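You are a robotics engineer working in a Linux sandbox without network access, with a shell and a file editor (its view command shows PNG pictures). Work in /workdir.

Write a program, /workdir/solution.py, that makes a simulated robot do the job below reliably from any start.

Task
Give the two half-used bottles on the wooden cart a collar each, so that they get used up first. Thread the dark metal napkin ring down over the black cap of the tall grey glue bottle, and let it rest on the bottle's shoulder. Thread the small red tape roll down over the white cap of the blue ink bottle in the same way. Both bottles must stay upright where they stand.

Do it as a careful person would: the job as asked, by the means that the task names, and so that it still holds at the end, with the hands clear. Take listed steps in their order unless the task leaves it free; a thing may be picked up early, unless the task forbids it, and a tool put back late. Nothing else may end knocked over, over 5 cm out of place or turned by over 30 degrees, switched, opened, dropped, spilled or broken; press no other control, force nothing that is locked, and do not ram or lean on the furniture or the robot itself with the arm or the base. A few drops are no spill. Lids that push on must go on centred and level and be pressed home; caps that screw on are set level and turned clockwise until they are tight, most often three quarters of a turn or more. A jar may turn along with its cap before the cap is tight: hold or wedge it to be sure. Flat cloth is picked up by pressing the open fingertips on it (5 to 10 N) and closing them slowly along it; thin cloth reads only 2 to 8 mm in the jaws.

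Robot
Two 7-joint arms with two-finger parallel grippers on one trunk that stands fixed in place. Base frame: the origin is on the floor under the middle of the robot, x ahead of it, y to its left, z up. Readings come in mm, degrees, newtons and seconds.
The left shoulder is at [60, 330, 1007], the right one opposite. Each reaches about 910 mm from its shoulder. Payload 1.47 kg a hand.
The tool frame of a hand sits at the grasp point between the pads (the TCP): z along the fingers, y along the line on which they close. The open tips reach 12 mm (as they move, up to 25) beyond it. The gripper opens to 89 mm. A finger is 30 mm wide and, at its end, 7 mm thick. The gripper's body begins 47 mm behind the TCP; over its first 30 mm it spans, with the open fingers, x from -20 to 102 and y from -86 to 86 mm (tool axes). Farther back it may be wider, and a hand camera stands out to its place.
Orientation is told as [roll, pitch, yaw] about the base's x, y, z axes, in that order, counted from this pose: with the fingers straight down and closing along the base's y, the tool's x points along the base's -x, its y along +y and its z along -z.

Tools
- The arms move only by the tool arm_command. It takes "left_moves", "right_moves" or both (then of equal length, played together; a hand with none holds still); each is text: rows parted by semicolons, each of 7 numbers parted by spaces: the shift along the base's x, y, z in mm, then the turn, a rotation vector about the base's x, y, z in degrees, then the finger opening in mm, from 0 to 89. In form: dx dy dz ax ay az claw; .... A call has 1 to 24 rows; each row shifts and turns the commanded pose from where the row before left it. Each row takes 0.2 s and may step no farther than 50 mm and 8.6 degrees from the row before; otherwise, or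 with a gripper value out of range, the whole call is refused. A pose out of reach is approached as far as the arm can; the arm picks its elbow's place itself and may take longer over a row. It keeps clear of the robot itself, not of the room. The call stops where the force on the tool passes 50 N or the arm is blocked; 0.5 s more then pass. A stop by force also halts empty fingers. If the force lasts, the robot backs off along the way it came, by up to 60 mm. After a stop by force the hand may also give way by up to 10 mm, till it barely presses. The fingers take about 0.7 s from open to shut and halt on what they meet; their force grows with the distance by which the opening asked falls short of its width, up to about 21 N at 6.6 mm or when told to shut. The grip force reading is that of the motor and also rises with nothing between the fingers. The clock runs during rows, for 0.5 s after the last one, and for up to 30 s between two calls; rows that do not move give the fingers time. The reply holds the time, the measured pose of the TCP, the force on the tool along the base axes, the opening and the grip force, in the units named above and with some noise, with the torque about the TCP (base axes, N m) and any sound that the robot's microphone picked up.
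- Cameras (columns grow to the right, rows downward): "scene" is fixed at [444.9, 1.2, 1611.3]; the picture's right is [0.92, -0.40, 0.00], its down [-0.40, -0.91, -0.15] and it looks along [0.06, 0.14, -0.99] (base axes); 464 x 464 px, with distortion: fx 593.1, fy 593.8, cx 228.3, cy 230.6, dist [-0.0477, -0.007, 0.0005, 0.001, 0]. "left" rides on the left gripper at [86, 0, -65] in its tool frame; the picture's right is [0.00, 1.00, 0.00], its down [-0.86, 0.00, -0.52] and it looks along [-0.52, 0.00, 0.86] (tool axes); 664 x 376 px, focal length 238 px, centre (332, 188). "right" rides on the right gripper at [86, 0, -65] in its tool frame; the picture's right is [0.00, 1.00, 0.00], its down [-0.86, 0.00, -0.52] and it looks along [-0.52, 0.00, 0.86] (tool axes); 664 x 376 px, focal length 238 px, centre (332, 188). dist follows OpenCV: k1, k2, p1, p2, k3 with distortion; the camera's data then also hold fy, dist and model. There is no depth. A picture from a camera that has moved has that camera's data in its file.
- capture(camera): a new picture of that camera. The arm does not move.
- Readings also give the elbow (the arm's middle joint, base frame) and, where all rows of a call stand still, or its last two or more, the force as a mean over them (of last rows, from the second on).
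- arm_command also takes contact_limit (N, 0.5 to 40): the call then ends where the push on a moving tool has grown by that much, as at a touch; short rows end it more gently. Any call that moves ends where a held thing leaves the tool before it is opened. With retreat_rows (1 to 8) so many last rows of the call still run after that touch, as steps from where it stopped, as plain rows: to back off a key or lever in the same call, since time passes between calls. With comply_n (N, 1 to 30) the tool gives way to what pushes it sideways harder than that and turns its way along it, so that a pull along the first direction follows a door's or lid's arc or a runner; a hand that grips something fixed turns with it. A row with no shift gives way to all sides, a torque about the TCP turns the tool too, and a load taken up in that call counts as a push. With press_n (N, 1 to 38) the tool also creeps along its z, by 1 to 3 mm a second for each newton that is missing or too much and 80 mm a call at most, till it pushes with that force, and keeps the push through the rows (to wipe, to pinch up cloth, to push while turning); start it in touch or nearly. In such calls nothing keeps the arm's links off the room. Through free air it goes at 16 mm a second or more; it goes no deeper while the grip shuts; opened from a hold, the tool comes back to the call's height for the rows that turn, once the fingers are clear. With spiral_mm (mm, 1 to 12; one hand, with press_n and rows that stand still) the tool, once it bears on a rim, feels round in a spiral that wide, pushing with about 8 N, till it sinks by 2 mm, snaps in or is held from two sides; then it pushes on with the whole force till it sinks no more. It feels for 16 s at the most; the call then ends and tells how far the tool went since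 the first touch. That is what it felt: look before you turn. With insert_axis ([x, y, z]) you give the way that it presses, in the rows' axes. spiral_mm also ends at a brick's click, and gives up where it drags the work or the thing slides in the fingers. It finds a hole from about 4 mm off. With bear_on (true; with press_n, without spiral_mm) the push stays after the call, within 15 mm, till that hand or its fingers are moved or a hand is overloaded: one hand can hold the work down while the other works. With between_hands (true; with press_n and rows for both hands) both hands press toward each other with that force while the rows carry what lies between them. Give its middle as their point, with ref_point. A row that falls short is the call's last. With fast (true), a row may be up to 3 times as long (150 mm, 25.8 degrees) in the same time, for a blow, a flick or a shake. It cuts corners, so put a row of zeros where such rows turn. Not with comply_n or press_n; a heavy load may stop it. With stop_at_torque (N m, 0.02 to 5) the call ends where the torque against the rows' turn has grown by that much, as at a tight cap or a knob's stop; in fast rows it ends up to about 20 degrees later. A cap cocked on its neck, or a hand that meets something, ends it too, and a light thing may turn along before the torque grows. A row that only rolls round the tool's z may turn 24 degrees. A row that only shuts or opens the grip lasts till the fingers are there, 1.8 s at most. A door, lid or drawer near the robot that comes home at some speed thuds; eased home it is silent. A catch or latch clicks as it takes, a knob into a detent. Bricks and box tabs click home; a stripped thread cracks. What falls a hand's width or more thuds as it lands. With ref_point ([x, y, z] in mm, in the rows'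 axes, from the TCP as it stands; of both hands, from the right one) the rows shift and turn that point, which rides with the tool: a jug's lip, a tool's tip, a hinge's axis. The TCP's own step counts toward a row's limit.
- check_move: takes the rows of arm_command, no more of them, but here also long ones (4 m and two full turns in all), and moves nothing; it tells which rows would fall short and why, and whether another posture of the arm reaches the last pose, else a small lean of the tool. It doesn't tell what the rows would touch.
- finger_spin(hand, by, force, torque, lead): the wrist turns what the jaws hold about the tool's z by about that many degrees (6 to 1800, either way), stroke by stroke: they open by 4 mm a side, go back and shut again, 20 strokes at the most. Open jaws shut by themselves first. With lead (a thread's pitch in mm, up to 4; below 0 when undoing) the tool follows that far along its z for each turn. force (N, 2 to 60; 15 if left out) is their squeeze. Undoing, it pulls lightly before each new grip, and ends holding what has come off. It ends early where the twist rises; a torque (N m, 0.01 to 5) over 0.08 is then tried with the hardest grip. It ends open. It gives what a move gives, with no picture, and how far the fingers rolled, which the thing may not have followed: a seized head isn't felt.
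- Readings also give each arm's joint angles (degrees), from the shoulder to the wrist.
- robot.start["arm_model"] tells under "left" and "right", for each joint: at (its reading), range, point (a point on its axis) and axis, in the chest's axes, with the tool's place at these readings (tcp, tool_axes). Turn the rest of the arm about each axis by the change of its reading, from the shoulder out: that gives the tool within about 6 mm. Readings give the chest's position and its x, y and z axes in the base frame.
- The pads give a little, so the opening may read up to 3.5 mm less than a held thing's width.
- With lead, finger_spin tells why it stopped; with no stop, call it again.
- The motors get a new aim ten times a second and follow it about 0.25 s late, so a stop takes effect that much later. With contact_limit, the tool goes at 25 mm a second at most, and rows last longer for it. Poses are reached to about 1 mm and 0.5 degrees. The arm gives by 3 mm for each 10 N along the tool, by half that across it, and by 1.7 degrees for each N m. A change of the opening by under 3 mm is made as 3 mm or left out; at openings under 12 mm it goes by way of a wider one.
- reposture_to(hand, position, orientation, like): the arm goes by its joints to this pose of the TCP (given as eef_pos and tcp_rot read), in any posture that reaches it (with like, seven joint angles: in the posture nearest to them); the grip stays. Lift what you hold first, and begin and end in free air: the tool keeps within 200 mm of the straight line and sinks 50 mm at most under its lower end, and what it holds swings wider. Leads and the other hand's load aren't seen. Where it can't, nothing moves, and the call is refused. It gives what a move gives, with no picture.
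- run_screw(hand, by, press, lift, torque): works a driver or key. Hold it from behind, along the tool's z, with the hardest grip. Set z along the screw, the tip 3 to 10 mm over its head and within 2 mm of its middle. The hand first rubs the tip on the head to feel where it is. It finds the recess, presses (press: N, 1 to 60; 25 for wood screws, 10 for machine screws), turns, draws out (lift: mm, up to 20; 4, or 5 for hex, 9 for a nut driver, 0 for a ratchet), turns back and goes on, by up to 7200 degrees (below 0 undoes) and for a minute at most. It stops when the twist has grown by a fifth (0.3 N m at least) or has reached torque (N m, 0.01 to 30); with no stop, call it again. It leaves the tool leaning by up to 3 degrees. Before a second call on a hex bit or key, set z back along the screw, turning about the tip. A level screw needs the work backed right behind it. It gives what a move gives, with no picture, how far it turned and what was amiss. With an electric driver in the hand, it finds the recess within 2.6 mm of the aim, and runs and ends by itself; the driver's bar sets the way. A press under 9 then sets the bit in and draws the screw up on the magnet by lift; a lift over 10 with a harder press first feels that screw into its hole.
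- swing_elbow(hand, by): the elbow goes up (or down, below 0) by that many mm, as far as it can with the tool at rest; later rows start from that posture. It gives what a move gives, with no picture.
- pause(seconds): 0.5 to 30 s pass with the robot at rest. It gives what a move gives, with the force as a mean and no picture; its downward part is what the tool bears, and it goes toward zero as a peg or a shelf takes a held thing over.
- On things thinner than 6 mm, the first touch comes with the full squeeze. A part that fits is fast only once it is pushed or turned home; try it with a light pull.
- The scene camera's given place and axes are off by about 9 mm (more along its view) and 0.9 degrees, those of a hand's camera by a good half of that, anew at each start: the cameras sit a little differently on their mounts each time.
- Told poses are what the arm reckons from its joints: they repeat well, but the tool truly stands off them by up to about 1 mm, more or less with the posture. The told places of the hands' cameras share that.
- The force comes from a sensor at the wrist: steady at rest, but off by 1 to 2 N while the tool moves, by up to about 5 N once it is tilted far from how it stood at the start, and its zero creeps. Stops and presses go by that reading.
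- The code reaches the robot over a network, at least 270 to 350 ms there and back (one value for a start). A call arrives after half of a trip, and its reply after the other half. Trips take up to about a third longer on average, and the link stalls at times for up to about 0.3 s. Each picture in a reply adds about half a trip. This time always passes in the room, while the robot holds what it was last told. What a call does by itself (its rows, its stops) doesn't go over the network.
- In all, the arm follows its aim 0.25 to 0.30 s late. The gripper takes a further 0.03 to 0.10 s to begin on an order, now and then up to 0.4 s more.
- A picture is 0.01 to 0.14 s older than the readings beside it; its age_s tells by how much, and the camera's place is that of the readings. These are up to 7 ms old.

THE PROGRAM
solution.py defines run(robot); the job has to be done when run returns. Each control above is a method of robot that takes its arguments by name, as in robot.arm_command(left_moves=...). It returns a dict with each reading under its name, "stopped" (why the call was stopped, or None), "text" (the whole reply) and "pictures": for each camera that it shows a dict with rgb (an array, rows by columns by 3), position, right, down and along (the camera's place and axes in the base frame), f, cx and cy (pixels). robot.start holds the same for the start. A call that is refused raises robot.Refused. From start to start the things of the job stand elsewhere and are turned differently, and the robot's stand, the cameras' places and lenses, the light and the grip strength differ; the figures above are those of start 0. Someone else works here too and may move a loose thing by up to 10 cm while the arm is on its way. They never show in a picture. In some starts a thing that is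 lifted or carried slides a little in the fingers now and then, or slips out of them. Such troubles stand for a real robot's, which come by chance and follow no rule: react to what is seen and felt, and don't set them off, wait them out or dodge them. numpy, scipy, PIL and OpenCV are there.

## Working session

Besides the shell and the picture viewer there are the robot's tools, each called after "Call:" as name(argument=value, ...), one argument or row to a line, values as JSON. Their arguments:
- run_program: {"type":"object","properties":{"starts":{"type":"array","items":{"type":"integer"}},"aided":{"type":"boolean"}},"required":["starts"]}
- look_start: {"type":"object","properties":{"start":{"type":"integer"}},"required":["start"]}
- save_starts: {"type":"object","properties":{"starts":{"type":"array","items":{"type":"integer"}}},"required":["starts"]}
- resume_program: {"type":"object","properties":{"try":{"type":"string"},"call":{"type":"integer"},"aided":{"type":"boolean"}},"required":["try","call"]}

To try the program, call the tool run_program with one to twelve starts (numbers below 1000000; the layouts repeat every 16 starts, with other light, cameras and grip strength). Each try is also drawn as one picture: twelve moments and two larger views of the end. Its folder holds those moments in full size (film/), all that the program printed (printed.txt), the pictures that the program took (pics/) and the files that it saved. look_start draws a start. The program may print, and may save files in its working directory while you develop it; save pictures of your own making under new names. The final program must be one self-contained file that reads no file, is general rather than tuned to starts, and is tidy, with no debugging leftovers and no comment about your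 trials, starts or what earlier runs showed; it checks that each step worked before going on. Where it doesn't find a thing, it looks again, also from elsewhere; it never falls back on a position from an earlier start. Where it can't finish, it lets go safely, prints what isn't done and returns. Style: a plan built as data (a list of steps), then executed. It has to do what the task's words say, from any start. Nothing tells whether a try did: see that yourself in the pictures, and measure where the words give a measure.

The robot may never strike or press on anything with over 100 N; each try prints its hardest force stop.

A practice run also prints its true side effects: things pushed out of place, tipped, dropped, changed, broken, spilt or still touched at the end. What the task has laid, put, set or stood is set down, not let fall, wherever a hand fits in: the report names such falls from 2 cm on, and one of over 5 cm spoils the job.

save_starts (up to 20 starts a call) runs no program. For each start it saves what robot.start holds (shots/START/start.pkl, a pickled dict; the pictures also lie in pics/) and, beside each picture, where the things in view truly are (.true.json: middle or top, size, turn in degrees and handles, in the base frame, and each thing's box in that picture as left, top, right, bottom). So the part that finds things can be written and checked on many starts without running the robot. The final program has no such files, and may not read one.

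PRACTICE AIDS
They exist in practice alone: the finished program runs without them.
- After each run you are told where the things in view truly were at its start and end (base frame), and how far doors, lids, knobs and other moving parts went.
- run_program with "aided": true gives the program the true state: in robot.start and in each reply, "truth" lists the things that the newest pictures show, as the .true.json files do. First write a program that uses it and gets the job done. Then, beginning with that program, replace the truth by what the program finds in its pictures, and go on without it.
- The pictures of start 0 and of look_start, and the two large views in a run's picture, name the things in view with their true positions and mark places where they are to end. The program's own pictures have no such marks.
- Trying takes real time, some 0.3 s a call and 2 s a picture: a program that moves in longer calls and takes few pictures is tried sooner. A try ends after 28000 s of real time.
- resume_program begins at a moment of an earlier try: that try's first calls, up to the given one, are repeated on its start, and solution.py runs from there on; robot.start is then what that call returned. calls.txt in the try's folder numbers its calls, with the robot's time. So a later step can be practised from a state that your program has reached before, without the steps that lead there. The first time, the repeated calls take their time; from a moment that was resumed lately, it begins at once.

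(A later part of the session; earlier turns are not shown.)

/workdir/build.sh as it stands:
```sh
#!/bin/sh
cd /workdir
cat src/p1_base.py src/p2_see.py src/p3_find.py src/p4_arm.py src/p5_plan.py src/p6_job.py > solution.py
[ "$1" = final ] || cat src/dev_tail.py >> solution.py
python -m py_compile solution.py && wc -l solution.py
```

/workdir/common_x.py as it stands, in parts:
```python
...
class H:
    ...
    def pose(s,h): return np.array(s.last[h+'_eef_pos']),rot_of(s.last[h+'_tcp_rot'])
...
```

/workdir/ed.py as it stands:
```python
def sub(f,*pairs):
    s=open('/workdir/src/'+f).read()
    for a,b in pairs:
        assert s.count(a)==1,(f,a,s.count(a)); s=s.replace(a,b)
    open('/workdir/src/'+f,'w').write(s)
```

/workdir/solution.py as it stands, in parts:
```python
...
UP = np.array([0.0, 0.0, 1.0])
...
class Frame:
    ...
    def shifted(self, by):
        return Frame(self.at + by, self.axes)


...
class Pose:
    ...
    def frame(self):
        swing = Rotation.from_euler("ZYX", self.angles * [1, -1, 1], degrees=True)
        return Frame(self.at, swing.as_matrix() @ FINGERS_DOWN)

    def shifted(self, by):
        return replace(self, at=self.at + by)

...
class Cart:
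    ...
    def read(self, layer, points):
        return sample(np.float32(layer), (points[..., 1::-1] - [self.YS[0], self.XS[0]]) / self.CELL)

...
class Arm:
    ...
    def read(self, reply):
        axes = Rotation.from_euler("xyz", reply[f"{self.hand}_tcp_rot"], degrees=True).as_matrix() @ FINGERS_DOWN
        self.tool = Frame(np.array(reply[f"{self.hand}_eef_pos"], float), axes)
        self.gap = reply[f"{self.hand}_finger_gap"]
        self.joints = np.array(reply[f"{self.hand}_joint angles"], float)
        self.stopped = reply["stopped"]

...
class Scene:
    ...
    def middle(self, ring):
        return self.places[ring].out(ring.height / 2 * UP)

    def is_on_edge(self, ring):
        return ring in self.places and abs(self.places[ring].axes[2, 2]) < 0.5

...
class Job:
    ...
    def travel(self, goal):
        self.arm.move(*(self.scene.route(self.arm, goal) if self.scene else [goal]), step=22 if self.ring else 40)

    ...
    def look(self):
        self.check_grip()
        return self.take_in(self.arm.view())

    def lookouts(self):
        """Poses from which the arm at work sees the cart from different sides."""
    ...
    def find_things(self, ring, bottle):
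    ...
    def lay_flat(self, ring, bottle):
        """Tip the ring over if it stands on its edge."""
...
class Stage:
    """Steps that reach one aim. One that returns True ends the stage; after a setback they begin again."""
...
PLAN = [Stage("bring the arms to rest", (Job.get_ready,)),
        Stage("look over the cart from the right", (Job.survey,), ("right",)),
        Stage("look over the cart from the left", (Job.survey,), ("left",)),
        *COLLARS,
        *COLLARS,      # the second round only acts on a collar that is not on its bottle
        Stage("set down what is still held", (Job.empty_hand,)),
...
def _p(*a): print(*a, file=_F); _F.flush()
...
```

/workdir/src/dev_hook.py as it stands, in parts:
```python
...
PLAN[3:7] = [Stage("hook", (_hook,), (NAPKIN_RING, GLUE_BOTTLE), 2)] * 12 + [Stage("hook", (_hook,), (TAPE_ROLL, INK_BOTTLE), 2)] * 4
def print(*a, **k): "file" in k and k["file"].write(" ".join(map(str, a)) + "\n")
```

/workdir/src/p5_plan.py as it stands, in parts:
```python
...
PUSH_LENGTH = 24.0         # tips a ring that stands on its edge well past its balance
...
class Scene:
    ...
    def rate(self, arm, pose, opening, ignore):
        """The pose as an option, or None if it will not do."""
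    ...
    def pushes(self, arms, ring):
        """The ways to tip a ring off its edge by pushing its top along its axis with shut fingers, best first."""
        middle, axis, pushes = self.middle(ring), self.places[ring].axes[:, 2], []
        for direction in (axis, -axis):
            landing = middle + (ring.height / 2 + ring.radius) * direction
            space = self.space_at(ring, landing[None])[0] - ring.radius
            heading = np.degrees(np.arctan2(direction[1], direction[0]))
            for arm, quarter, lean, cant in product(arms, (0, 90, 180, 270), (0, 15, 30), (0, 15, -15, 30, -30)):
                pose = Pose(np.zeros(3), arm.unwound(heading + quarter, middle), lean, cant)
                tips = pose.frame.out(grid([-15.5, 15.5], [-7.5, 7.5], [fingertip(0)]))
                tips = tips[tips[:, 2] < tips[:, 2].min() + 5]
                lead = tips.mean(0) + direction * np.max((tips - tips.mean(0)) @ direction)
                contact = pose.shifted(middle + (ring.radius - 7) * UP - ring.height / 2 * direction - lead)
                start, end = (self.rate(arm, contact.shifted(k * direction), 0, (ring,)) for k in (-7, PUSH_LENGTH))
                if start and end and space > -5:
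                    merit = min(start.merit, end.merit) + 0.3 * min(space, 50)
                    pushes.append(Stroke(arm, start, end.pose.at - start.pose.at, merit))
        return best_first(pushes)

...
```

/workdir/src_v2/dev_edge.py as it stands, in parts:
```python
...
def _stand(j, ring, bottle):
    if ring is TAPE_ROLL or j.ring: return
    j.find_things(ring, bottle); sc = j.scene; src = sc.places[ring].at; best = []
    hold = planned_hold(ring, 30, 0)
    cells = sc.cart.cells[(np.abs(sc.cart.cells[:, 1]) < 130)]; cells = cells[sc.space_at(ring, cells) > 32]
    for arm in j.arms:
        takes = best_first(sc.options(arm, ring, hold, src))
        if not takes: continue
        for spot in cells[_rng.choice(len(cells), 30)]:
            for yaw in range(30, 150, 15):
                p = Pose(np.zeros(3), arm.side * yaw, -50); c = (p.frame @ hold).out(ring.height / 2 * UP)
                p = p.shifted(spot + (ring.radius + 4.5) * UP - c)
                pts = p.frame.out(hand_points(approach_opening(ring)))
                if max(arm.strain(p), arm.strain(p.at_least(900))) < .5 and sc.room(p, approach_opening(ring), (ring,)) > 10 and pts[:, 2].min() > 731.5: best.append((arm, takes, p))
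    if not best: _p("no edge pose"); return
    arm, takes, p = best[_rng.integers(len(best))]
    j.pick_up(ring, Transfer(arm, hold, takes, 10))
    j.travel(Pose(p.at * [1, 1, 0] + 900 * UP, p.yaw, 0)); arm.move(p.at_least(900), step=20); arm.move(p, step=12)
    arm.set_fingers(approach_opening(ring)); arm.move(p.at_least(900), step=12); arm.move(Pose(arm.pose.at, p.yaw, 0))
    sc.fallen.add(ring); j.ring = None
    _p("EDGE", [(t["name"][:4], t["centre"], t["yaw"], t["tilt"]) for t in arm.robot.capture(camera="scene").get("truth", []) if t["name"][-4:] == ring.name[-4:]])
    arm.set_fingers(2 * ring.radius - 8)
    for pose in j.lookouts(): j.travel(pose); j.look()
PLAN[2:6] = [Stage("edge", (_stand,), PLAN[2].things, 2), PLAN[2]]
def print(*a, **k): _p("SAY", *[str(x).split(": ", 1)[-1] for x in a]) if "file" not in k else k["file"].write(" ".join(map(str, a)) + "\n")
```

```bash
cd /workdir && python - <<'E'
s=open('src/dev_edge.py').read()
s=s.replace("""    for pose in j.lookouts(): j.travel(pose); j.look()
PLAN[2:6] = [Stage("edge", (_stand,), PLAN[2].things, 2), PLAN[2]]""","""def _flat(j, ring, bottle):
    j.find_things(ring, bottle); _p("EDGE seen", j.scene.is_on_edge(ring), j.scene.middle(ring)); j.lay_flat(ring, bottle); _p("EDGE flat", j.scene.middle(ring))
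PLAN[3:7] = [Stage("edge", (_stand,), PLAN[3].things, 2), Stage("flat", (_flat,), PLAN[3].things, 4)] * 4 + [PLAN[3]]""")
s=s[:s.index("def print")]+'def print(*a, **k): "file" in k and k["file"].write(" ".join(map(str, a)) + "\\n")\n'
open('src/dev_edge.py','w').write(s)
E
./build.sh; cat src/dev_edge.py >> solution.py
```

```text
1533 solution.py
```

Call:
run_program(
  starts=[1170,1173,1179],
  aided=true,
)

```text
start 1170: the program ran to its end; ended at 423 s after 192 calls; force stops 0; side effects: ring tipped; picture: runs/024_start1170/film.png
truly, at the start (base frame, mm): napkin ring middle [704.0, 111.0, 739.0], turned 111.0 degrees; glue bottle middle [670.0, -58.0, 792.0], turned -71.0 degrees; paper tape roll middle [556.0, 98.0, 737.0], turned -9.0 degrees; ink bottle middle [568.0, 12.0, 777.0], turned -27.0 degrees; card box lid middle [835.0, -145.0, 911.0], turned -90.0 degrees; flat gift bag middle [624.0, -322.0, 754.0], turned -84.0 degrees; gift card middle [835.0, -190.0, 930.0], turned -100.0 degrees; flat gift bag middle [620.0, -322.0, 747.0], turned -95.0 degrees; flat gift bag middle [621.0, -317.0, 740.0], turned -92.0 degrees; flat gift bag middle [622.0, -321.0, 733.0], turned -84.0 degrees; envelope middle [652.0, -233.0, 661.0], turned -178.0 degrees; card box middle [835.0, -145.0, 828.0], turned -90.0 degrees
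truly, at the end (base frame, mm): napkin ring middle [669.0, -58.0, 836.0], turned -122.0 degrees; glue bottle middle [670.0, -58.0, 792.0], turned -71.0 degrees; paper tape roll middle [556.0, 98.0, 737.0], turned -9.0 degrees; ink bottle middle [568.0, 12.0, 777.0], turned -27.0 degrees; flat gift bag middle [624.0, -322.0, 754.0], turned -84.0 degrees; flat gift bag middle [620.0, -322.0, 747.0], turned -95.0 degrees; flat gift bag middle [621.0, -317.0, 740.0], turned -92.0 degrees; flat gift bag middle [622.0, -321.0, 733.0], turned -84.0 degrees
truly, parts that move: cart pull out tray slides from 0 (shut) to 260 (open) mm: 0 at the start, 0 to 0 on the way, 0 at the end

start 1173: the program ran to its end; ended at 204 s after 99 calls; force stops 0; side effects: ring tipped; picture: runs/024_start1173/film.png
truly, at the start (base frame, mm): napkin ring middle [746.0, -139.0, 739.0], turned -118.0 degrees; glue bottle middle [701.0, 70.0, 792.0], turned 75.0 degrees; paper tape roll middle [708.0, -38.0, 737.0], turned -3.0 degrees; ink bottle middle [561.0, 124.0, 777.0], turned 54.0 degrees; card box lid middle [835.0, -245.0, 911.0], turned -90.0 degrees; gift card middle [835.0, -290.0, 930.0], turned -100.0 degrees; flat gift bag middle [624.0, -422.0, 754.0], turned -84.0 degrees; flat gift bag middle [620.0, -422.0, 747.0], turned -95.0 degrees; flat gift bag middle [621.0, -417.0, 740.0], turned -92.0 degrees
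truly, at the end (base frame, mm): napkin ring middle [702.0, 70.0, 836.0], turned -139.0 degrees; glue bottle middle [701.0, 70.0, 792.0], turned 75.0 degrees; paper tape roll middle [708.0, -38.0, 737.0], turned -3.0 degrees; ink bottle middle [561.0, 124.0, 777.0], turned 54.0 degrees; flat gift bag middle [624.0, -422.0, 754.0], turned -84.0 degrees; flat gift bag middle [620.0, -422.0, 747.0], turned -95.0 degrees; flat gift bag middle [621.0, -417.0, 740.0], turned -92.0 degrees; flat gift bag middle [622.0, -421.0, 733.0], turned -84.0 degrees
truly, parts that move: cart pull out tray slides from 0 (shut) to 260 (open) mm: 0 at the start, 0 to 0 on the way, 0 at the end

start 1179: the program ran to its end; ended at 481 s after 235 calls; force stops 0; side effects: none; picture: runs/024_start1179/film.png
truly, at the start (base frame, mm): napkin ring middle [729.0, -58.0, 739.0], turned 87.0 degrees; glue bottle middle [650.0, 142.0, 792.0], turned 9.0 degrees; paper tape roll middle [561.0, 6.0, 737.0], turned -33.0 degrees; ink bottle middle [625.0, -4.0, 777.0], turned 169.0 degrees; flat gift bag middle [624.0, -372.0, 754.0], turned -84.0 degrees; flat gift bag middle [620.0, -372.0, 747.0], turned -95.0 degrees; flat gift bag middle [621.0, -367.0, 740.0], turned -92.0 degrees; flat gift bag middle [622.0, -371.0, 733.0], turned -84.0 degrees; gift card middle [835.0, -240.0, 930.0], turned -100.0 degrees; card box lid middle [835.0, -195.0, 911.0], turned -90.0 degrees
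truly, at the end (base frame, mm): napkin ring middle [650.0, 142.0, 836.0], turned -151.0 degrees; glue bottle middle [650.0, 142.0, 792.0], turned 9.0 degrees; paper tape roll middle [561.0, 6.0, 737.0], turned -33.0 degrees; ink bottle middle [625.0, -4.0, 777.0], turned 169.0 degrees; flat gift bag middle [624.0, -372.0, 754.0], turned -84.0 degrees; flat gift bag middle [620.0, -372.0, 747.0], turned -95.0 degrees; flat gift bag middle [621.0, -367.0, 740.0], turned -92.0 degrees; flat gift bag middle [622.0, -371.0, 733.0], turned -84.0 degrees
truly, parts that move: cart pull out tray slides from 0 (shut) to 260 (open) mm: 0 at the start, 0 to 0 on the way, 0 at the end
```

```bash
cd /workdir && for r in runs/024_*; do echo $r; grep -A1 "^topple" $r/trace.txt | grep option >/dev/null; grep  "EDGE\|SAY\|^topple\|Trace\|cant [^0]" $r/trace.txt | cut -c1-160; done
```

```text
runs/024_start1170
EDGE [('napk', [666.0, 82.0, 747.0], -165.0, 90)]
EDGE seen True [666.    81.75 748.34]
topple napkin ring 
  option left yaw 14 lean 0 room 40 strain 0.0 cant -15
EDGE flat [671.77  63.13 739.84]
EDGE [('napk', [681.0, 119.0, 747.0], 45.0, 90)]
EDGE seen True [680.33 119.47 748.01]
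topple napkin ring 
  option left yaw 44 lean 0 room 31 strain 0.0 cant -30
SAY Setback stopped in row 10 (left hand): the force on the tool changed by as much as was asked; the commanded pose now l
EDGE seen True [680.44 118.58 747.91]
topple napkin ring 
  option left yaw 45 lean 15 room 24 strain 0.0 cant -30
SAY Setback the napkin ring still stands on its edge
EDGE seen True [666.82 133.25 748.17]
topple napkin ring 
  option left yaw 44 lean 0 room 28 strain 0.0 cant -15
EDGE flat [646.46 154.92 739.75]
EDGE [('napk', [701.0, 68.0, 747.0], -150.0, 90)]
EDGE seen True [700.62  67.8  747.84]
topple napkin ring 
  option right yaw -62 lean 15 room 21 strain 0.0 cant 30
EDGE flat [692.21  83.26 739.92]
EDGE [('napk', [591.0, -34.0, 747.0], 165.0, 90)]
EDGE seen True [590.08 -35.37 747.7 ]
topple napkin ring 
  option right yaw -14 lean 15 room 9 strain 0.0 cant 30
EDGE flat [585.62 -54.96 740.24]
runs/024_start1173
SAY Setback stopped in row 24 (right hand): the held thing left the tool; the commanded pose is now the measured one
EDGE seen True [607.46 100.62 746.72]
topple napkin ring 
  option right yaw -19 lean 15 room 6 strain 0.0 cant 30
SAY Setback stopped in row 9 (right hand): the force on the tool changed by as much as was asked; the commanded pose now l
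EDGE seen True [637.77  93.16 746.71]
topple napkin ring 
  option right yaw -18 lean 0 room 14 strain 0.0 cant 30
EDGE flat [666.53  83.16 738.94]
EDGE seen False [666.53  83.16 738.94]
EDGE flat [666.53  83.16 738.94]
EDGE seen False [666.53  83.16 738.94]
EDGE flat [666.53  83.16 738.94]
EDGE seen False [666.53  83.16 738.94]
EDGE flat [666.53  83.16 738.94]
  option left yaw 90 lean 20 room 4 strain 0.0 cant -36
runs/024_start1179
SAY Setback the napkin ring is not in sight
EDGE [('napk', [699.0, -79.0, 747.0], -15.0, 90)]
EDGE seen True [697.34 -79.34 748.03]
topple napkin ring 
  option right yaw -15 lean 0 room 24 strain 0.0 cant 30
SAY Setback stopped in row 9 (right hand): the force on the tool changed by as much as was asked; the commanded pose now l
EDGE seen True [698.   -78.73 747.19]
topple napkin ring 
  option right yaw -15 lean 15 room 25 strain 0.2 cant 30
EDGE flat [ 691.88 -104.61  739.68]
EDGE [('napk', [651.0, -78.0, 747.0], 151.0, 90)]
EDGE seen True [650.22 -78.69 747.45]
topple napkin ring 
  option right yaw -28 lean 0 room 27 strain 0.0 cant 30
SAY Setback stopped in row 9 (right hand): the force on the tool changed by as much as was asked; the commanded pose now l
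EDGE seen True [650.47 -78.02 747.2 ]
topple napkin ring 
  option right yaw -30 lean 0 room 19 strain 0.0 cant 15
SAY Setback stopped in row 5 (right hand): the force on the tool changed by as much as was asked; the commanded pose now l
EDGE seen True [649.53 -79.38 748.03]
topple napkin ring 
  option right yaw -29 lean 15 room 21 strain 0.0 cant 30
EDGE flat [640.38 -97.86 739.97]
SAY Setback stopped in row 17 (right hand): the held thing left the tool; the commanded pose is now the measured one
EDGE [('napk', [565.0, 123.0, 747.0], -163.0, 90)]
EDGE seen True [564.72 122.38 748.12]
topple napkin ring 
EDGE flat [569.96 103.66 740.39]
SAY Setback stopped in row 11 (right hand): the held thing left the tool; the commanded pose is now the measured one
SAY Setback things no longer stand as they did
EDGE seen True [608.82 125.03 747.51]
SAY Setback no hand can tip the napkin ring where it was seen
EDGE seen True [608.32 125.21 747.71]
topple napkin ring 
  option left yaw 154 lean 15 room 1 strain 0.0 cant -30
SAY Setback stopped in row 6 (left hand): the force on the tool changed by as much as was asked; the commanded pose now li
EDGE seen True [609.12 125.23 748.46]
topple napkin ring 
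  option right yaw -206 lean 15 room 1 strain 0.0 cant -30
SAY Setback stopped in row 7 (right hand): the force on the tool changed by as much as was asked; the commanded pose now l
EDGE seen False [590.07 135.44 739.35]
EDGE flat [590.07 135.44 739.35]
```

```bash
cd /workdir && grep -A12 "^topple" runs/024_start1179/trace.txt | cut -c1-175 | head -150
```

```text
topple napkin ring 
  option right yaw -15 lean 0 room 24 strain 0.0 cant 30
 #51 r 102.5 [641.1, -60.2, 941.0] [0.0, -0.1, -9.9] gap 0.0 F [0.1, -0.4, 0.1] M [0.05, 0.01, 0.01]  
 #52 r 104.6 [699.9, -69.7, 900.5] [30.0, -0.1, -14.8] gap 0.0 F [1.2, 0.0, 1.2] M [-0.1, 0.16, 0.1]  
  look 17 glue[650.32 139.4  730.04] ink [625.42  -4.62 729.91] tape?[561.77   4.9  730.59] napk|[695.47 -87.61 747.73]
 #54 r 109.7 [700.7, -69.0, 824.1] [30.0, -0.1, -14.8] gap 0.0 F [0.9, -0.2, 1.3] M [-0.07, 0.13, 0.07]  
  look 18 glue[650.32 139.4  730.04] ink [625.71  -4.57 729.61] tape?[561.77   4.9  730.59] napk|[695.67 -87.5  747.19]
 #56 r 113.1 [701.0, -68.4, 784.7] [30.0, -0.2, -14.8] gap 0.0 F [1.0, 0.0, 2.1] M [-0.1, 0.11, 0.07] stopped in row 9 (right hand): the force on the tool changed by as much a
SAY Setback stopped in row 9 (right hand): the force on the tool changed by as much as was asked; the commanded pose now l
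recover
 #57 r 115.8 [700.7, -68.5, 899.5] [30.0, -0.2, -14.8] gap 0.0 F [1.0, 0.0, 1.1] M [-0.09, 0.13, 0.07]  
EDGE seen True [698.   -78.73 747.19]
topple napkin ring 
  option right yaw -15 lean 15 room 25 strain 0.2 cant 30
 #59 r 117.9 [700.7, -68.5, 899.4] [30.0, -0.2, -14.8] gap 0.0 F [1.0, 0.0, 1.0] M [-0.09, 0.14, 0.07]  
 #60 r 119.6 [708.4, -71.2, 900.4] [29.8, -14.9, -14.7] gap 0.0 F [2.0, 0.4, 0.9] M [-0.13, 0.28, 0.09]  
  look 19 glue[650.32 139.4  730.04] ink ?[625.71  -4.57 729.61] tape?[561.77   4.9  730.59] napk|[695.82 -87.18 747.51]
 #62 r 124.6 [709.2, -70.8, 826.5] [29.8, -14.8, -14.8] gap 0.0 F [1.9, 0.5, 1.0] M [-0.14, 0.28, 0.1]  
  look 20 glue?[650.32 139.4  730.04] ink [625.71  -4.57 729.61] tape?[561.77   4.9  730.59] napk|[696.14 -87.3  747.08]
 #64 r 127.9 [709.2, -71.4, 786.6] [29.8, -14.9, -14.8] gap 0.0 F [1.7, 0.5, 0.8] M [-0.14, 0.24, 0.07]  
 #65 r 130.6 [700.4, -100.7, 785.7] [30.2, -14.8, -15.0] gap 0.0 F [1.8, 0.7, 1.1] M [-0.17, 0.26, 0.08]  
 #66 r 132.5 [700.9, -100.5, 801.3] [30.2, -14.8, -15.0] gap 0.0 F [1.8, 0.4, 0.8] M [-0.13, 0.26, 0.09]  
 #67 r 134.6 [700.9, -100.7, 900.4] [29.8, -15.1, -15.0] gap 0.0 F [1.9, 0.5, 0.7] M [-0.13, 0.25, 0.09]  
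look_around 
  look 21 glue[650.32 139.4  730.04] ink ?[625.71  -4.57 729.61] tape?[561.77   4.9  730.59] napk[ 691.88 -104.61  730.61]
--
topple napkin ring 
  option right yaw -28 lean 0 room 27 strain 0.0 cant 30
 #90 r 180.5 [647.6, -94.5, 900.4] [-0.2, 0.1, -119.8] gap 0.0 F [0.1, -0.2, -0.2] M [0.02, 0.01, 0.0]  
 #91 r 185.2 [654.7, -69.3, 900.5] [30.2, 0.0, -28.3] gap 0.0 F [1.5, 0.0, 1.2] M [-0.1, 0.2, 0.1]  
  look 28 glue[649.77 139.56 730.07] ink [625.42  -4.32 729.41] tape[560.94   5.17 730.51] napk|[645.7  -85.91 747.47]
 #93 r 190.2 [654.6, -68.6, 823.9] [30.2, 0.0, -28.4] gap 0.0 F [1.4, 0.0, 1.0] M [-0.08, 0.21, 0.09]  
  look 29 glue[649.77 139.56 730.07] ink [625.75  -4.3  729.55] tape[560.94   5.17 730.51] napk|[646.   -85.91 747.2 ]
 #95 r 193.5 [655.1, -68.6, 784.8] [30.1, 0.0, -28.4] gap 0.0 F [1.3, 0.0, 1.7] M [-0.09, 0.21, 0.09] stopped in row 9 (right hand): the force on the tool changed by as much a
SAY Setback stopped in row 9 (right hand): the force on the tool changed by as much as was asked; the commanded pose now l
recover
 #96 r 196.2 [655.0, -68.1, 900.1] [30.2, 0.0, -28.4] gap 0.0 F [1.6, 0.0, 0.9] M [-0.09, 0.22, 0.1]  
EDGE seen True [650.47 -78.02 747.2 ]
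topple napkin ring 
  option right yaw -30 lean 0 room 19 strain 0.0 cant 15
 #98 r 198.3 [655.0, -68.1, 899.8] [30.1, 0.0, -28.3] gap 0.0 F [1.5, 0.0, 0.9] M [-0.08, 0.22, 0.1]  
 #99 r 199.9 [658.5, -62.9, 899.7] [15.0, -0.2, -29.5] gap 0.0 F [0.9, 0.0, 0.5] M [-0.03, 0.14, 0.03]  
  look 30 glue[650.05 139.5  729.98] ink [625.32  -4.44 729.55] tape[560.94   5.17 730.51] napk|[645.44 -85.77 747.43]
 #101 r 204.7 [657.8, -63.4, 821.0] [14.8, 0.2, -29.4] gap 0.0 F [0.8, -0.1, 0.6] M [-0.01, 0.12, 0.03]  
  look 31 glue?[650.05 139.5  729.98] ink [625.49  -4.43 729.06] tape[560.94   5.17 730.51] napk|[645.75 -85.93 747.06]
 #103 r 208.5 [658.5, -63.0, 783.2] [14.9, 0.1, -29.5] gap 0.0 F [0.7, -0.1, 3.2] M [-0.05, 0.11, 0.02]  
 #104 r 210.3 [654.0, -71.1, 783.5] [15.0, 0.1, -29.4] gap 0.0 F [0.8, 1.0, 3.0] M [-0.01, 0.1, 0.02] stopped in row 5 (right hand): the force on the tool changed by as much a
SAY Setback stopped in row 5 (right hand): the force on the tool changed by as much as was asked; the commanded pose now l
recover
 #105 r 213.0 [653.7, -71.9, 897.9] [15.0, 0.1, -29.5] gap 0.0 F [1.0, -0.2, 0.5] M [0.0, 0.15, 0.04]  
look_around 
--
topple napkin ring 
  option right yaw -29 lean 15 room 21 strain 0.0 cant 30
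 #108 r 216.1 [653.7, -71.8, 897.7] [15.0, 0.1, -29.4] gap 0.0 F [0.9, 0.0, 0.3] M [-0.02, 0.14, 0.03]  
 #109 r 218.0 [661.3, -75.2, 899.3] [30.0, -15.0, -29.3] gap 0.0 F [1.8, 0.6, 0.7] M [-0.11, 0.25, 0.04]  
  look 33 glue?[650.34 139.15 730.19] ink [625.67  -4.6  729.85] tape?[562.03   5.46 730.17] napk|[645.34 -87.56 748.34]
 #111 r 223.0 [661.7, -75.6, 825.5] [30.0, -14.9, -29.3] gap 0.0 F [1.9, 0.5, 0.7] M [-0.11, 0.26, 0.05]  
  look 34 glue?[650.34 139.15 730.19] ink [625.55  -4.67 729.76] tape?[562.03   5.46 730.17] napk|[645.81 -87.49 747.13]
 #113 r 226.3 [662.8, -74.8, 786.6] [30.0, -15.0, -29.3] gap 0.0 F [2.1, 0.6, 0.7] M [-0.11, 0.27, 0.05]  
 #114 r 229.0 [647.7, -102.7, 786.6] [30.0, -15.0, -29.3] gap 0.0 F [1.9, 0.7, 0.5] M [-0.12, 0.27, 0.05]  
 #115 r 230.9 [647.1, -102.1, 801.8] [30.0, -15.0, -29.3] gap 0.0 F [1.9, 0.6, 0.6] M [-0.12, 0.25, 0.04]  
 #116 r 232.9 [647.3, -101.7, 900.4] [30.0, -15.0, -29.3] gap 0.0 F [1.7, 0.5, 0.5] M [-0.1, 0.23, 0.05]  
look_around 
  look 35 glue?[650.34 139.15 730.19] ink [625.6   -4.78 730.11] tape?[562.03   5.46 730.17] napk[640.38 -97.86 730.9 ]
--
topple napkin ring 
  option left yaw 16 lean 15 room 32 strain 0.0 cant 0
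 #155 l 312.5 [559.0, 138.4, 900.5] [-0.1, 0.1, 105.0] gap 0.0 F [-0.4, 0.3, -0.1] M [-0.06, -0.07, -0.01]  
 #156 l 316.2 [566.8, 147.2, 900.3] [0.2, -14.9, 15.5] gap 0.0 F [-0.1, 0.3, 0.0] M [-0.04, -0.03, -0.02]  
  look 47 glue[648.43 141.24 730.12] ink [623.85  -3.43 730.75] tape[560.12   6.28 731.15] napk|[566.84 114.32 748.08]
 #158 l 320.7 [565.7, 148.1, 826.7] [0.2, -14.9, 15.5] gap 0.0 F [-0.6, 0.2, -0.3] M [-0.04, -0.1, -0.03]  
  look 48 glue?[648.43 141.24 730.12] ink [623.44  -2.97 729.78] tape[559.93   6.68 730.52] napk|[566.84 114.22 747.42]
 #160 l 324.0 [566.0, 148.2, 786.1] [0.2, -14.9, 15.5] gap 0.0 F [-0.6, 0.4, -0.4] M [-0.06, -0.1, -0.03]  
 #161 l 326.7 [574.7, 117.9, 786.9] [0.2, -14.9, 15.5] gap 0.0 F [-0.2, 0.1, 0.0] M [-0.03, -0.03, -0.02]  
 #162 l 328.5 [574.6, 118.2, 802.5] [0.2, -14.9, 15.5] gap 0.0 F [-0.2, 0.2, -0.2] M [-0.03, -0.04, -0.02]  
 #163 l 330.6 [575.1, 118.0, 899.7] [-0.4, -15.2, 15.7] gap 0.0 F [0.0, 0.2, 0.0] M [-0.02, 0.0, -0.02]  
look_around 
  look 49 glue[648.43 141.24 730.12] ink [623.74  -4.02 730.74] tape[560.     5.77 731.25] napk[569.96 103.66 731.32]
--
topple napkin ring 
  option left yaw 154 lean 15 room 1 strain 0.0 cant -30
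 #190 l 381.1 [612.9, 119.6, 900.3] [-0.3, -30.1, 30.1] gap 0.0 F [-0.3, 0.1, -0.1] M [-0.02, -0.04, -0.02]  
 #191 l 386.8 [613.3, 116.6, 900.3] [-29.9, -15.0, 154.2] gap 0.0 F [-0.4, 0.8, 0.1] M [-0.12, -0.06, -0.05]  
  look 58 glue[649.9  140.7  730.71] ink ?[624.56  -4.36 730.33] tape[560.82   5.64 730.97] napk|[617.62 121.35 748.34]
 #193 l 391.7 [614.1, 116.9, 826.7] [-29.9, -15.0, 154.1] gap 0.0 F [-0.3, 0.1, 0.1] M [-0.03, -0.03, -0.03]  
  look 59 glue[650.47 139.02 729.99] ink ?[624.56  -4.36 730.33] tape?[560.82   5.64 730.97] napk|[617.59 121.22 747.61]
 #195 l 395.0 [614.4, 116.8, 788.1] [-30.0, -15.0, 154.1] gap 0.0 F [-0.2, -0.7, 2.4] M [0.0, -0.07, -0.03]  
 #196 l 397.0 [602.0, 122.6, 792.0] [-30.2, -14.6, 154.1] gap 0.0 F [-0.1, -0.4, 2.5] M [0.01, -0.06, -0.04] stopped in row 6 (left hand): the force on the tool changed by as 
SAY Setback stopped in row 6 (left hand): the force on the tool changed by as much as was asked; the commanded pose now li
recover
 #197 l 399.7 [602.0, 122.2, 898.8] [-29.9, -15.0, 154.0] gap 0.0 F [-0.4, 0.4, -0.3] M [-0.04, -0.06, -0.04]  
look_around 
--
topple napkin ring 
 #199 l 406.5 [378.8, 329.8, 1049.0] [0.0, -0.1, 25.2] gap 0.0 F [-0.7, 0.0, -0.3] M [0.0, -0.12, -0.01]  
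reset_posture
 #200 l 408.3 [379.8, 329.9, 1050.0] [0.0, 0.0, 25.2] gap 0.0 F [-0.6, -0.4, -0.2] M [0.04, -0.11, 0.0]  
  option right yaw -206 lean 15 room 1 strain 0.0 cant -30
 #202 r 410.5 [379.9, -330.0, 1049.6] [0.0, 0.0, -25.1] gap 0.0 F [-0.1, -0.3, -0.2] M [0.03, -0.03, 0.0]  
 #203 r 416.1 [559.6, 15.6, 934.9] [-23.2, -11.8, -165.0] gap 0.0 F [-1.0, -1.2, 0.5] M [0.11, -0.18, -0.08]  
 #204 r 418.6 [612.0, 116.2, 900.0] [-30.0, -15.0, 154.2] gap 0.0 F [0.5, -0.7, 1.1] M [-0.04, 0.04, 0.06]  
  look 61 glue[649.51 141.82 728.83] ink ?[624.56  -4.36 730.33] tape[561.11   7.08 730.47] napk|[617.15 122.24 747.76]
 #206 r 423.6 [612.9, 117.3, 828.8] [-30.0, -15.0, 154.2] gap 0.0 F [0.7, -0.4, 1.0] M [-0.05, 0.08, 0.07]  
  look 62 glue[649.67 140.96 729.43] ink ?[624.56  -4.36 730.33] tape[561.11   7.08 730.47] napk|[616.74 122.26 747.16]
 #208 r 426.9 [612.8, 117.1, 788.5] [-30.0, -14.9, 154.2] gap 0.0 F [0.4, -0.5, 0.9] M [-0.03, 0.04, 0.04]  
 #209 r 429.1 [597.1, 127.1, 792.8] [-30.3, -14.8, 154.3] gap 0.0 F [0.2, -0.4, 2.6] M [-0.07, 0.04, 0.01] stopped in row 7 (right hand): the force on the tool changed by as m
```

```bash
cd /workdir && python - <<'E'
from ed import sub
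sub('p5_plan.py',("""                tips = tips[tips[:, 2] < tips[:, 2].min() + 5]
                lead = tips.mean(0) + direction * np.max((tips - tips.mean(0)) @ direction)
                contact = pose.shifted(middle + (ring.radius - 7) * UP - ring.height / 2 * direction - lead)
                start, end = (self.rate(arm, contact.shifted(k * direction), 0, (ring,)) for k in (-7, PUSH_LENGTH))
                if start and end and space > -5:
                    merit = min(start.merit, end.merit) + 0.3 * min(space, 50)
""","""                leading = tips[np.argsort(tips @ direction)[2:]]
                lead = leading[leading[:, 2] < leading[:, 2].min() + 5].mean(0)
                lead += direction * np.max((leading - lead) @ direction)
                contact = pose.shifted(middle + (ring.radius - 8) * UP - ring.height / 2 * direction - lead)
                start, end = (self.rate(arm, contact.shifted(k * direction), 0, (ring,)) for k in (-7, PUSH_LENGTH))
                overhang = max(-pose.frame.axes[:, 2] @ direction, 0)      # would pin the ring down
                if start and end and space > -5 and overhang < 0.3:
                    merit = min(start.merit, end.merit) + 0.3 * min(space, 50) - 20 * overhang
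"""))
E
./build.sh; cat src/dev_edge.py >> solution.py
```

```text
1535 solution.py
```

Call:
run_program(
  starts=[1170,1176,1179],
  aided=true,
)

```text
start 1170: the program ran to its end; ended at 346 s after 155 calls; force stops 0; side effects: ring tipped; picture: runs/025_start1170/film.png
truly, at the start (base frame, mm): napkin ring middle [704.0, 111.0, 739.0], turned 111.0 degrees; glue bottle middle [670.0, -58.0, 792.0], turned -71.0 degrees; paper tape roll middle [556.0, 98.0, 737.0], turned -9.0 degrees; ink bottle middle [568.0, 12.0, 777.0], turned -27.0 degrees; card box lid middle [835.0, -145.0, 911.0], turned -90.0 degrees; flat gift bag middle [624.0, -322.0, 754.0], turned -84.0 degrees; gift card middle [835.0, -190.0, 930.0], turned -100.0 degrees; flat gift bag middle [620.0, -322.0, 747.0], turned -95.0 degrees; flat gift bag middle [621.0, -317.0, 740.0], turned -92.0 degrees; flat gift bag middle [622.0, -321.0, 733.0], turned -84.0 degrees; envelope middle [652.0, -233.0, 661.0], turned -178.0 degrees; card box middle [835.0, -145.0, 828.0], turned -90.0 degrees
truly, at the end (base frame, mm): napkin ring middle [670.0, -59.0, 836.0], turned 165.0 degrees; glue bottle middle [670.0, -58.0, 792.0], turned -71.0 degrees; paper tape roll middle [556.0, 98.0, 737.0], turned -9.0 degrees; ink bottle middle [568.0, 12.0, 777.0], turned -27.0 degrees; flat gift bag middle [624.0, -322.0, 754.0], turned -84.0 degrees; flat gift bag middle [620.0, -322.0, 747.0], turned -95.0 degrees; flat gift bag middle [621.0, -317.0, 740.0], turned -92.0 degrees; flat gift bag middle [622.0, -321.0, 733.0], turned -84.0 degrees
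truly, parts that move: cart pull out tray slides from 0 (shut) to 260 (open) mm: 0 at the start, 0 to 0 on the way, 0 at the end

start 1176: the program ran to its end; ended at 453 s after 207 calls; force stops 0; side effects: none; picture: runs/025_start1176/film.png
truly, at the start (base frame, mm): napkin ring middle [654.0, -142.0, 739.0], turned -21.0 degrees; glue bottle middle [547.0, 41.0, 792.0], turned -178.0 degrees; paper tape roll middle [612.0, 42.0, 737.0], turned 143.0 degrees; ink bottle middle [694.0, 189.0, 777.0], turned 21.0 degrees; flat gift bag middle [624.0, -372.0, 754.0], turned -84.0 degrees; flat gift bag middle [620.0, -372.0, 747.0], turned -95.0 degrees; card box lid middle [835.0, -195.0, 911.0], turned -90.0 degrees; flat gift bag middle [621.0, -367.0, 740.0], turned -92.0 degrees; gift card middle [835.0, -240.0, 930.0], turned -100.0 degrees; flat gift bag middle [622.0, -371.0, 733.0], turned -84.0 degrees
truly, at the end (base frame, mm): napkin ring middle [546.0, 41.0, 836.0], turned -72.0 degrees; glue bottle middle [547.0, 41.0, 792.0], turned -178.0 degrees; paper tape roll middle [612.0, 42.0, 737.0], turned 143.0 degrees; ink bottle middle [694.0, 189.0, 777.0], turned 21.0 degrees; flat gift bag middle [624.0, -372.0, 754.0], turned -84.0 degrees; flat gift bag middle [620.0, -372.0, 747.0], turned -95.0 degrees; flat gift bag middle [621.0, -367.0, 740.0], turned -92.0 degrees; flat gift bag middle [622.0, -371.0, 733.0], turned -84.0 degrees
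truly, parts that move: cart pull out tray slides from 0 (shut) to 260 (open) mm: 0 at the start, 0 to 0 on the way, 0 at the end

start 1179: the program ran to its end; ended at 389 s after 184 calls; force stops 0; side effects: none; picture: runs/025_start1179/film.png
truly, at the start (base frame, mm): napkin ring middle [729.0, -58.0, 739.0], turned 87.0 degrees; glue bottle middle [650.0, 142.0, 792.0], turned 9.0 degrees; paper tape roll middle [561.0, 6.0, 737.0], turned -33.0 degrees; ink bottle middle [625.0, -4.0, 777.0], turned 169.0 degrees; flat gift bag middle [624.0, -372.0, 754.0], turned -84.0 degrees; flat gift bag middle [620.0, -372.0, 747.0], turned -95.0 degrees; flat gift bag middle [621.0, -367.0, 740.0], turned -92.0 degrees; flat gift bag middle [622.0, -371.0, 733.0], turned -84.0 degrees; gift card middle [835.0, -240.0, 930.0], turned -100.0 degrees; card box lid middle [835.0, -195.0, 911.0], turned -90.0 degrees
truly, at the end (base frame, mm): napkin ring middle [650.0, 142.0, 836.0], turned -131.0 degrees; glue bottle middle [650.0, 142.0, 792.0], turned 9.0 degrees; paper tape roll middle [561.0, 6.0, 737.0], turned -33.0 degrees; ink bottle middle [625.0, -4.0, 777.0], turned 169.0 degrees; flat gift bag middle [624.0, -372.0, 754.0], turned -84.0 degrees; flat gift bag middle [620.0, -372.0, 747.0], turned -95.0 degrees; flat gift bag middle [621.0, -367.0, 740.0], turned -92.0 degrees; flat gift bag middle [622.0, -371.0, 733.0], turned -84.0 degrees
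truly, parts that move: cart pull out tray slides from 0 (shut) to 260 (open) mm: 0 at the start, 0 to 0 on the way, 0 at the end
```

```bash
cd /workdir && for r in runs/025_*; do echo $r; grep  "EDGE\|SAY\|^topple\|^drag\|Trace\|cant [^0]" $r/trace.txt | cut -c1-130; done
```

```text
runs/025_start1170
EDGE [('napk', [661.0, 29.0, 747.0], -180.0, 90)]
EDGE seen True [660.58  29.74 747.5 ]
topple napkin ring 
EDGE flat [660.78  49.11 739.44]
EDGE [('napk', [638.0, 71.0, 747.0], 15.0, 90)]
EDGE seen True [638.18  70.52 748.1 ]
topple napkin ring 
  option left yaw 14 lean 0 room 37 strain 0.0 cant -15
EDGE flat [644.2   48.08 739.6 ]
EDGE [('napk', [708.0, 31.0, 747.0], -135.0, 90)]
EDGE seen True [707.55  31.65 747.21]
topple napkin ring 
  option right yaw -46 lean 15 room 21 strain 0.1 cant 15
EDGE flat [722.48  16.44 739.02]
EDGE seen False [722.48  16.44 739.02]
EDGE flat [722.48  16.44 739.02]
drag napkin ring 
  option right yaw -90 lean 20 room 18 strain 0.2 cant 36
runs/025_start1176
SAY Setback things no longer stand as they did
EDGE [('napk', [563.0, -43.0, 747.0], 0.0, 90)]
EDGE seen True [562.5  -42.88 747.54]
topple napkin ring 
  option right yaw 1 lean 0 room 54 strain 0.3 cant 15
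EDGE flat [562.71 -21.99 739.39]
EDGE [('napk', [609.0, -64.0, 747.0], -165.0, 90)]
EDGE seen True [608.74 -64.27 747.23]
topple napkin ring 
SAY Setback stopped in row 6 (left hand): the force on the tool changed by as much as was asked; the commanded pose now li
EDGE seen True [607.87 -64.68 748.77]
topple napkin ring 
SAY Setback the napkin ring still stands on its edge
EDGE seen True [618.51 -80.85 747.65]
topple napkin ring 
EDGE flat [615.33 -85.19 739.25]
EDGE [('napk', [586.0, 112.0, 747.0], 15.0, 90)]
EDGE seen True [585.67 111.24 747.98]
topple napkin ring 
EDGE flat [581.1  132.18 740.19]
EDGE [('napk', [684.0, -45.0, 747.0], 0.0, 90)]
EDGE seen True [682.51 -44.98 748.03]
topple napkin ring 
EDGE flat [683.77 -23.66 739.34]
runs/025_start1179
EDGE [('napk', [563.0, 90.0, 747.0], -162.0, 90)]
EDGE seen True [562.37  88.67 748.4 ]
topple napkin ring 
EDGE flat [555.69 108.83 739.81]
EDGE [('napk', [683.0, -76.0, 747.0], -15.0, 90)]
EDGE seen True [681.79 -76.35 748.04]
topple napkin ring 
  option right yaw -15 lean 0 room 47 strain 0.0 cant 15
SAY Setback stopped in row 6 (right hand): the force on the tool changed by as much as was asked; the commanded pose now l
EDGE seen True [682.06 -76.54 747.6 ]
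topple napkin ring 
  option right yaw -16 lean 15 room 44 strain 0.0 cant 15
EDGE flat [688.6  -56.21 739.44]
EDGE [('napk', [552.0, -86.0, 747.0], 0.0, 90)]
EDGE seen True [550.94 -86.18 748.01]
topple napkin ring 
EDGE flat [ 551.9  -107.65  739.49]
EDGE [('napk', [574.0, -89.0, 747.0], -135.0, 90)]
EDGE seen True [573.93 -89.81 748.76]
topple napkin ring 
EDGE flat [ 589.38 -103.99  738.95]
```

```bash
cd /workdir && for r in runs/025_start1176 runs/025_start1179; do grep -B10 -A14 "SAY Setback stopped" $r/trace.txt | cut -c1-165; echo; done; grep -B14 "still stands" runs/025_start1176/trace.txt | cut -c1-165
```

```text
topple napkin ring 
 #79 r 178.2 [379.6, -330.5, 1050.0] [-0.1, 0.1, -25.0] gap 27.6 F [-0.7, -0.1, -0.3] M [0.01, -0.11, 0.0]  
  option left yaw 16 lean 0 room 21 strain 0.1 cant 0
 #81 l 181.1 [380.5, 330.5, 1049.8] [0.0, 0.0, 25.0] gap 0.0 F [0.0, -0.2, -0.1] M [0.02, 0.01, -0.02]  
 #82 l 184.7 [602.4, -41.3, 900.4] [0.1, -0.1, 15.8] gap 0.0 F [-0.4, -0.4, 0.3] M [0.05, -0.06, -0.01]  
  look 24 glue[547.54  40.93 729.51] ink [693.72 187.75 730.17] tape[612.13  42.03 730.23] napk|[610.88 -72.44 747.11]
 #84 l 189.9 [602.3, -41.0, 821.4] [0.1, 0.0, 15.9] gap 0.0 F [-0.3, -0.4, -0.2] M [0.05, -0.03, -0.01]  
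  look 25 glue[547.57  40.42 728.96] ink [693.72 187.75 730.17] tape[611.85  41.31 730.02] napk|[611.07 -72.78 746.8 ]
 #86 l 193.2 [602.7, -40.9, 782.2] [0.1, -0.1, 15.9] gap 0.0 F [0.0, -0.5, -0.1] M [0.06, 0.01, 0.0]  
 #87 l 195.4 [607.5, -57.3, 784.2] [0.0, -0.1, 15.8] gap 0.0 F [-0.2, -0.1, 3.0] M [0.06, 0.03, -0.01] stopped in row 6 (left hand): the force on the tool changed by
SAY Setback stopped in row 6 (left hand): the force on the tool changed by as much as was asked; the commanded pose now li
recover
 #88 l 198.1 [607.1, -57.3, 898.4] [0.1, 0.0, 15.9] gap 0.0 F [-0.4, -0.4, -0.1] M [0.05, -0.05, -0.01]  
look_around 
  look 26 glue[547.4   40.07 730.29] ink [693.19 187.15 730.54] tape[611.95  41.45 730.48] napk|[610.33 -73.42 748.77]
EDGE seen True [607.87 -64.68 748.77]
topple napkin ring 
 #90 l 202.8 [379.5, 330.5, 1048.3] [-0.2, 0.1, 24.8] gap 0.0 F [-0.4, -0.5, -0.1] M [0.06, -0.05, -0.01]  
  option right yaw -164 lean 0 room 21 strain 0.0 cant 0
 #92 r 205.3 [379.5, -330.7, 1050.1] [0.1, 0.0, -25.0] gap 0.0 F [-0.5, 0.0, 0.1] M [-0.01, -0.07, 0.0]  
 #93 r 210.4 [601.2, -42.2, 899.2] [0.3, 0.0, -164.2] gap 0.0 F [-0.8, 0.2, -0.1] M [-0.05, -0.12, 0.0]  
  look 27 glue[547.64  40.03 729.05] ink ?[693.19 187.15 730.54] tape[612.28  41.04 730.51] napk|[611.66 -72.94 748.73]
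 #95 r 215.6 [602.9, -41.7, 823.8] [0.3, 0.0, -164.1] gap 0.0 F [-0.4, -0.1, 0.5] M [0.01, -0.06, 0.0]  
  look 28 glue[547.98  40.09 729.43] ink ?[693.19 187.15 730.54] tape[611.96  41.15 730.54] napk|[611.2  -73.14 747.56]
 #97 r 219.4 [602.4, -41.6, 783.4] [0.0, -0.3, -164.6] gap 0.0 F [-0.6, 0.0, 0.2] M [-0.01, -0.09, 0.0]  

EDGE seen True [681.79 -76.35 748.04]
topple napkin ring 
  option right yaw -15 lean 0 room 47 strain 0.0 cant 15
 #74 r 151.7 [640.9, -60.1, 940.8] [-0.1, 0.1, -9.9] gap 0.0 F [0.1, -0.2, 0.1] M [0.02, 0.01, 0.0]  
 #75 r 153.4 [674.0, -105.0, 900.4] [14.9, 0.0, -15.4] gap 0.0 F [0.9, -0.3, 0.6] M [0.01, 0.11, 0.03]  
  look 23 glue[649.92 138.2  729.99] ink [625.58  -4.71 729.25] tape?[561.61   5.33 730.81] napk|[680.17 -85.36 747.34]
 #77 r 158.6 [673.9, -105.0, 819.5] [15.0, 0.0, -15.5] gap 0.0 F [0.6, 0.0, 0.7] M [-0.04, 0.07, 0.02]  
  look 24 glue?[649.92 138.2  729.99] ink [625.3   -4.72 729.49] tape?[561.61   5.33 730.81] napk|[680.33 -85.18 746.67]
 #79 r 161.9 [674.1, -105.4, 780.2] [15.0, 0.0, -15.5] gap 0.0 F [0.6, -0.2, 0.7] M [0.0, 0.08, 0.03]  
 #80 r 164.0 [678.7, -89.7, 780.8] [15.0, 0.0, -15.5] gap 0.0 F [0.6, -0.4, 1.4] M [0.01, 0.05, 0.01] stopped in row 6 (right hand): the force on the tool changed by
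SAY Setback stopped in row 6 (right hand): the force on the tool changed by as much as was asked; the commanded pose now l
recover
 #81 r 166.7 [678.8, -90.0, 899.2] [15.0, 0.0, -15.5] gap 0.0 F [0.7, -0.1, 0.5] M [-0.01, 0.1, 0.02]  
look_around 
  look 25 glue[650.41 139.01 730.31] ink [625.56  -4.43 729.43] tape?[561.61   5.33 730.81] napk|[679.63 -85.29 747.6 ]
EDGE seen True [682.06 -76.54 747.6 ]
topple napkin ring 
  option right yaw -16 lean 15 room 44 strain 0.0 cant 15
 #84 r 169.8 [678.9, -90.0, 898.9] [15.0, 0.0, -15.5] gap 0.0 F [0.7, -0.2, 0.5] M [-0.01, 0.1, 0.02]  
 #85 r 171.5 [682.4, -107.9, 899.7] [15.1, -14.7, -15.5] gap 0.0 F [1.4, 0.5, 0.4] M [-0.1, 0.2, 0.01]  
  look 26 glue?[650.41 139.01 730.31] ink [625.58  -4.5  729.48] tape?[561.61   5.33 730.81] napk|[679.85 -85.37 747.42]
 #87 r 176.3 [683.0, -107.6, 821.8] [15.1, -14.7, -15.5] gap 0.0 F [1.6, 0.5, 0.4] M [-0.09, 0.23, 0.02]  
  look 27 glue?[650.41 139.01 730.31] ink [625.75  -4.6  729.59] tape?[561.61   5.33 730.81] napk|[680.71 -85.13 746.59]
 #89 r 179.8 [684.2, -107.7, 782.3] [15.2, -15.1, -15.5] gap 0.0 F [1.4, 0.6, 0.2] M [-0.09, 0.19, 0.01]  
 #90 r 182.6 [692.6, -78.5, 782.7] [15.2, -15.1, -15.5] gap 0.0 F [1.6, 0.4, 0.4] M [-0.08, 0.22, 0.01]  

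topple napkin ring 
 #90 l 202.8 [379.5, 330.5, 1048.3] [-0.2, 0.1, 24.8] gap 0.0 F [-0.4, -0.5, -0.1] M [0.06, -0.05, -0.01]  
  option right yaw -164 lean 0 room 21 strain 0.0 cant 0
 #92 r 205.3 [379.5, -330.7, 1050.1] [0.1, 0.0, -25.0] gap 0.0 F [-0.5, 0.0, 0.1] M [-0.01, -0.07, 0.0]  
 #93 r 210.4 [601.2, -42.2, 899.2] [0.3, 0.0, -164.2] gap 0.0 F [-0.8, 0.2, -0.1] M [-0.05, -0.12, 0.0]  
  look 27 glue[547.64  40.03 729.05] ink ?[693.19 187.15 730.54] tape[612.28  41.04 730.51] napk|[611.66 -72.94 748.73]
 #95 r 215.6 [602.9, -41.7, 823.8] [0.3, 0.0, -164.1] gap 0.0 F [-0.4, -0.1, 0.5] M [0.01, -0.06, 0.0]  
  look 28 glue[547.98  40.09 729.43] ink ?[693.19 187.15 730.54] tape[611.96  41.15 730.54] napk|[611.2  -73.14 747.56]
 #97 r 219.4 [602.4, -41.6, 783.4] [0.0, -0.3, -164.6] gap 0.0 F [-0.6, 0.0, 0.2] M [-0.01, -0.09, 0.0]  
 #98 r 222.1 [610.7, -71.7, 782.8] [-0.1, -0.3, -164.6] gap 0.0 F [-0.6, 0.1, 0.3] M [-0.02, -0.09, 0.0]  
 #99 r 224.0 [610.2, -71.3, 798.7] [-0.1, 0.1, -164.4] gap 0.0 F [-0.5, 0.1, 0.1] M [-0.02, -0.07, 0.0]  
 #100 r 226.3 [610.5, -71.2, 900.0] [-0.1, 0.1, -164.4] gap 0.0 F [-0.4, 0.3, -0.2] M [-0.04, -0.05, 0.0]  
look_around 
  look 29 glue[547.46  40.22 729.44] ink ?[693.19 187.15 730.54] tape[612.16  41.4  730.61] napk|[620.98 -89.58 747.65]
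SAY Setback the napkin ring still stands on its edge
```

```bash
cd /workdir && python - <<'E'
from ed import sub
sub('p5_plan.py',("""                start, end = (self.rate(arm, contact.shifted(k * direction), 0, (ring,)) for k in (-7, PUSH_LENGTH))
""","""                start, end = (self.rate(arm, contact.shifted(k * ramp), 0, (ring,)) for k in (-7, PUSH_LENGTH))
"""),("""            heading = np.degrees(np.arctan2(direction[1], direction[0]))
""","""            heading = np.degrees(np.arctan2(direction[1], direction[0]))
            ramp = direction + 0.45 * UP      # the pushed side rises as the ring tips
"""))
E
./build.sh; cat src/dev_edge.py >> solution.py
```

```text
1536 solution.py
```

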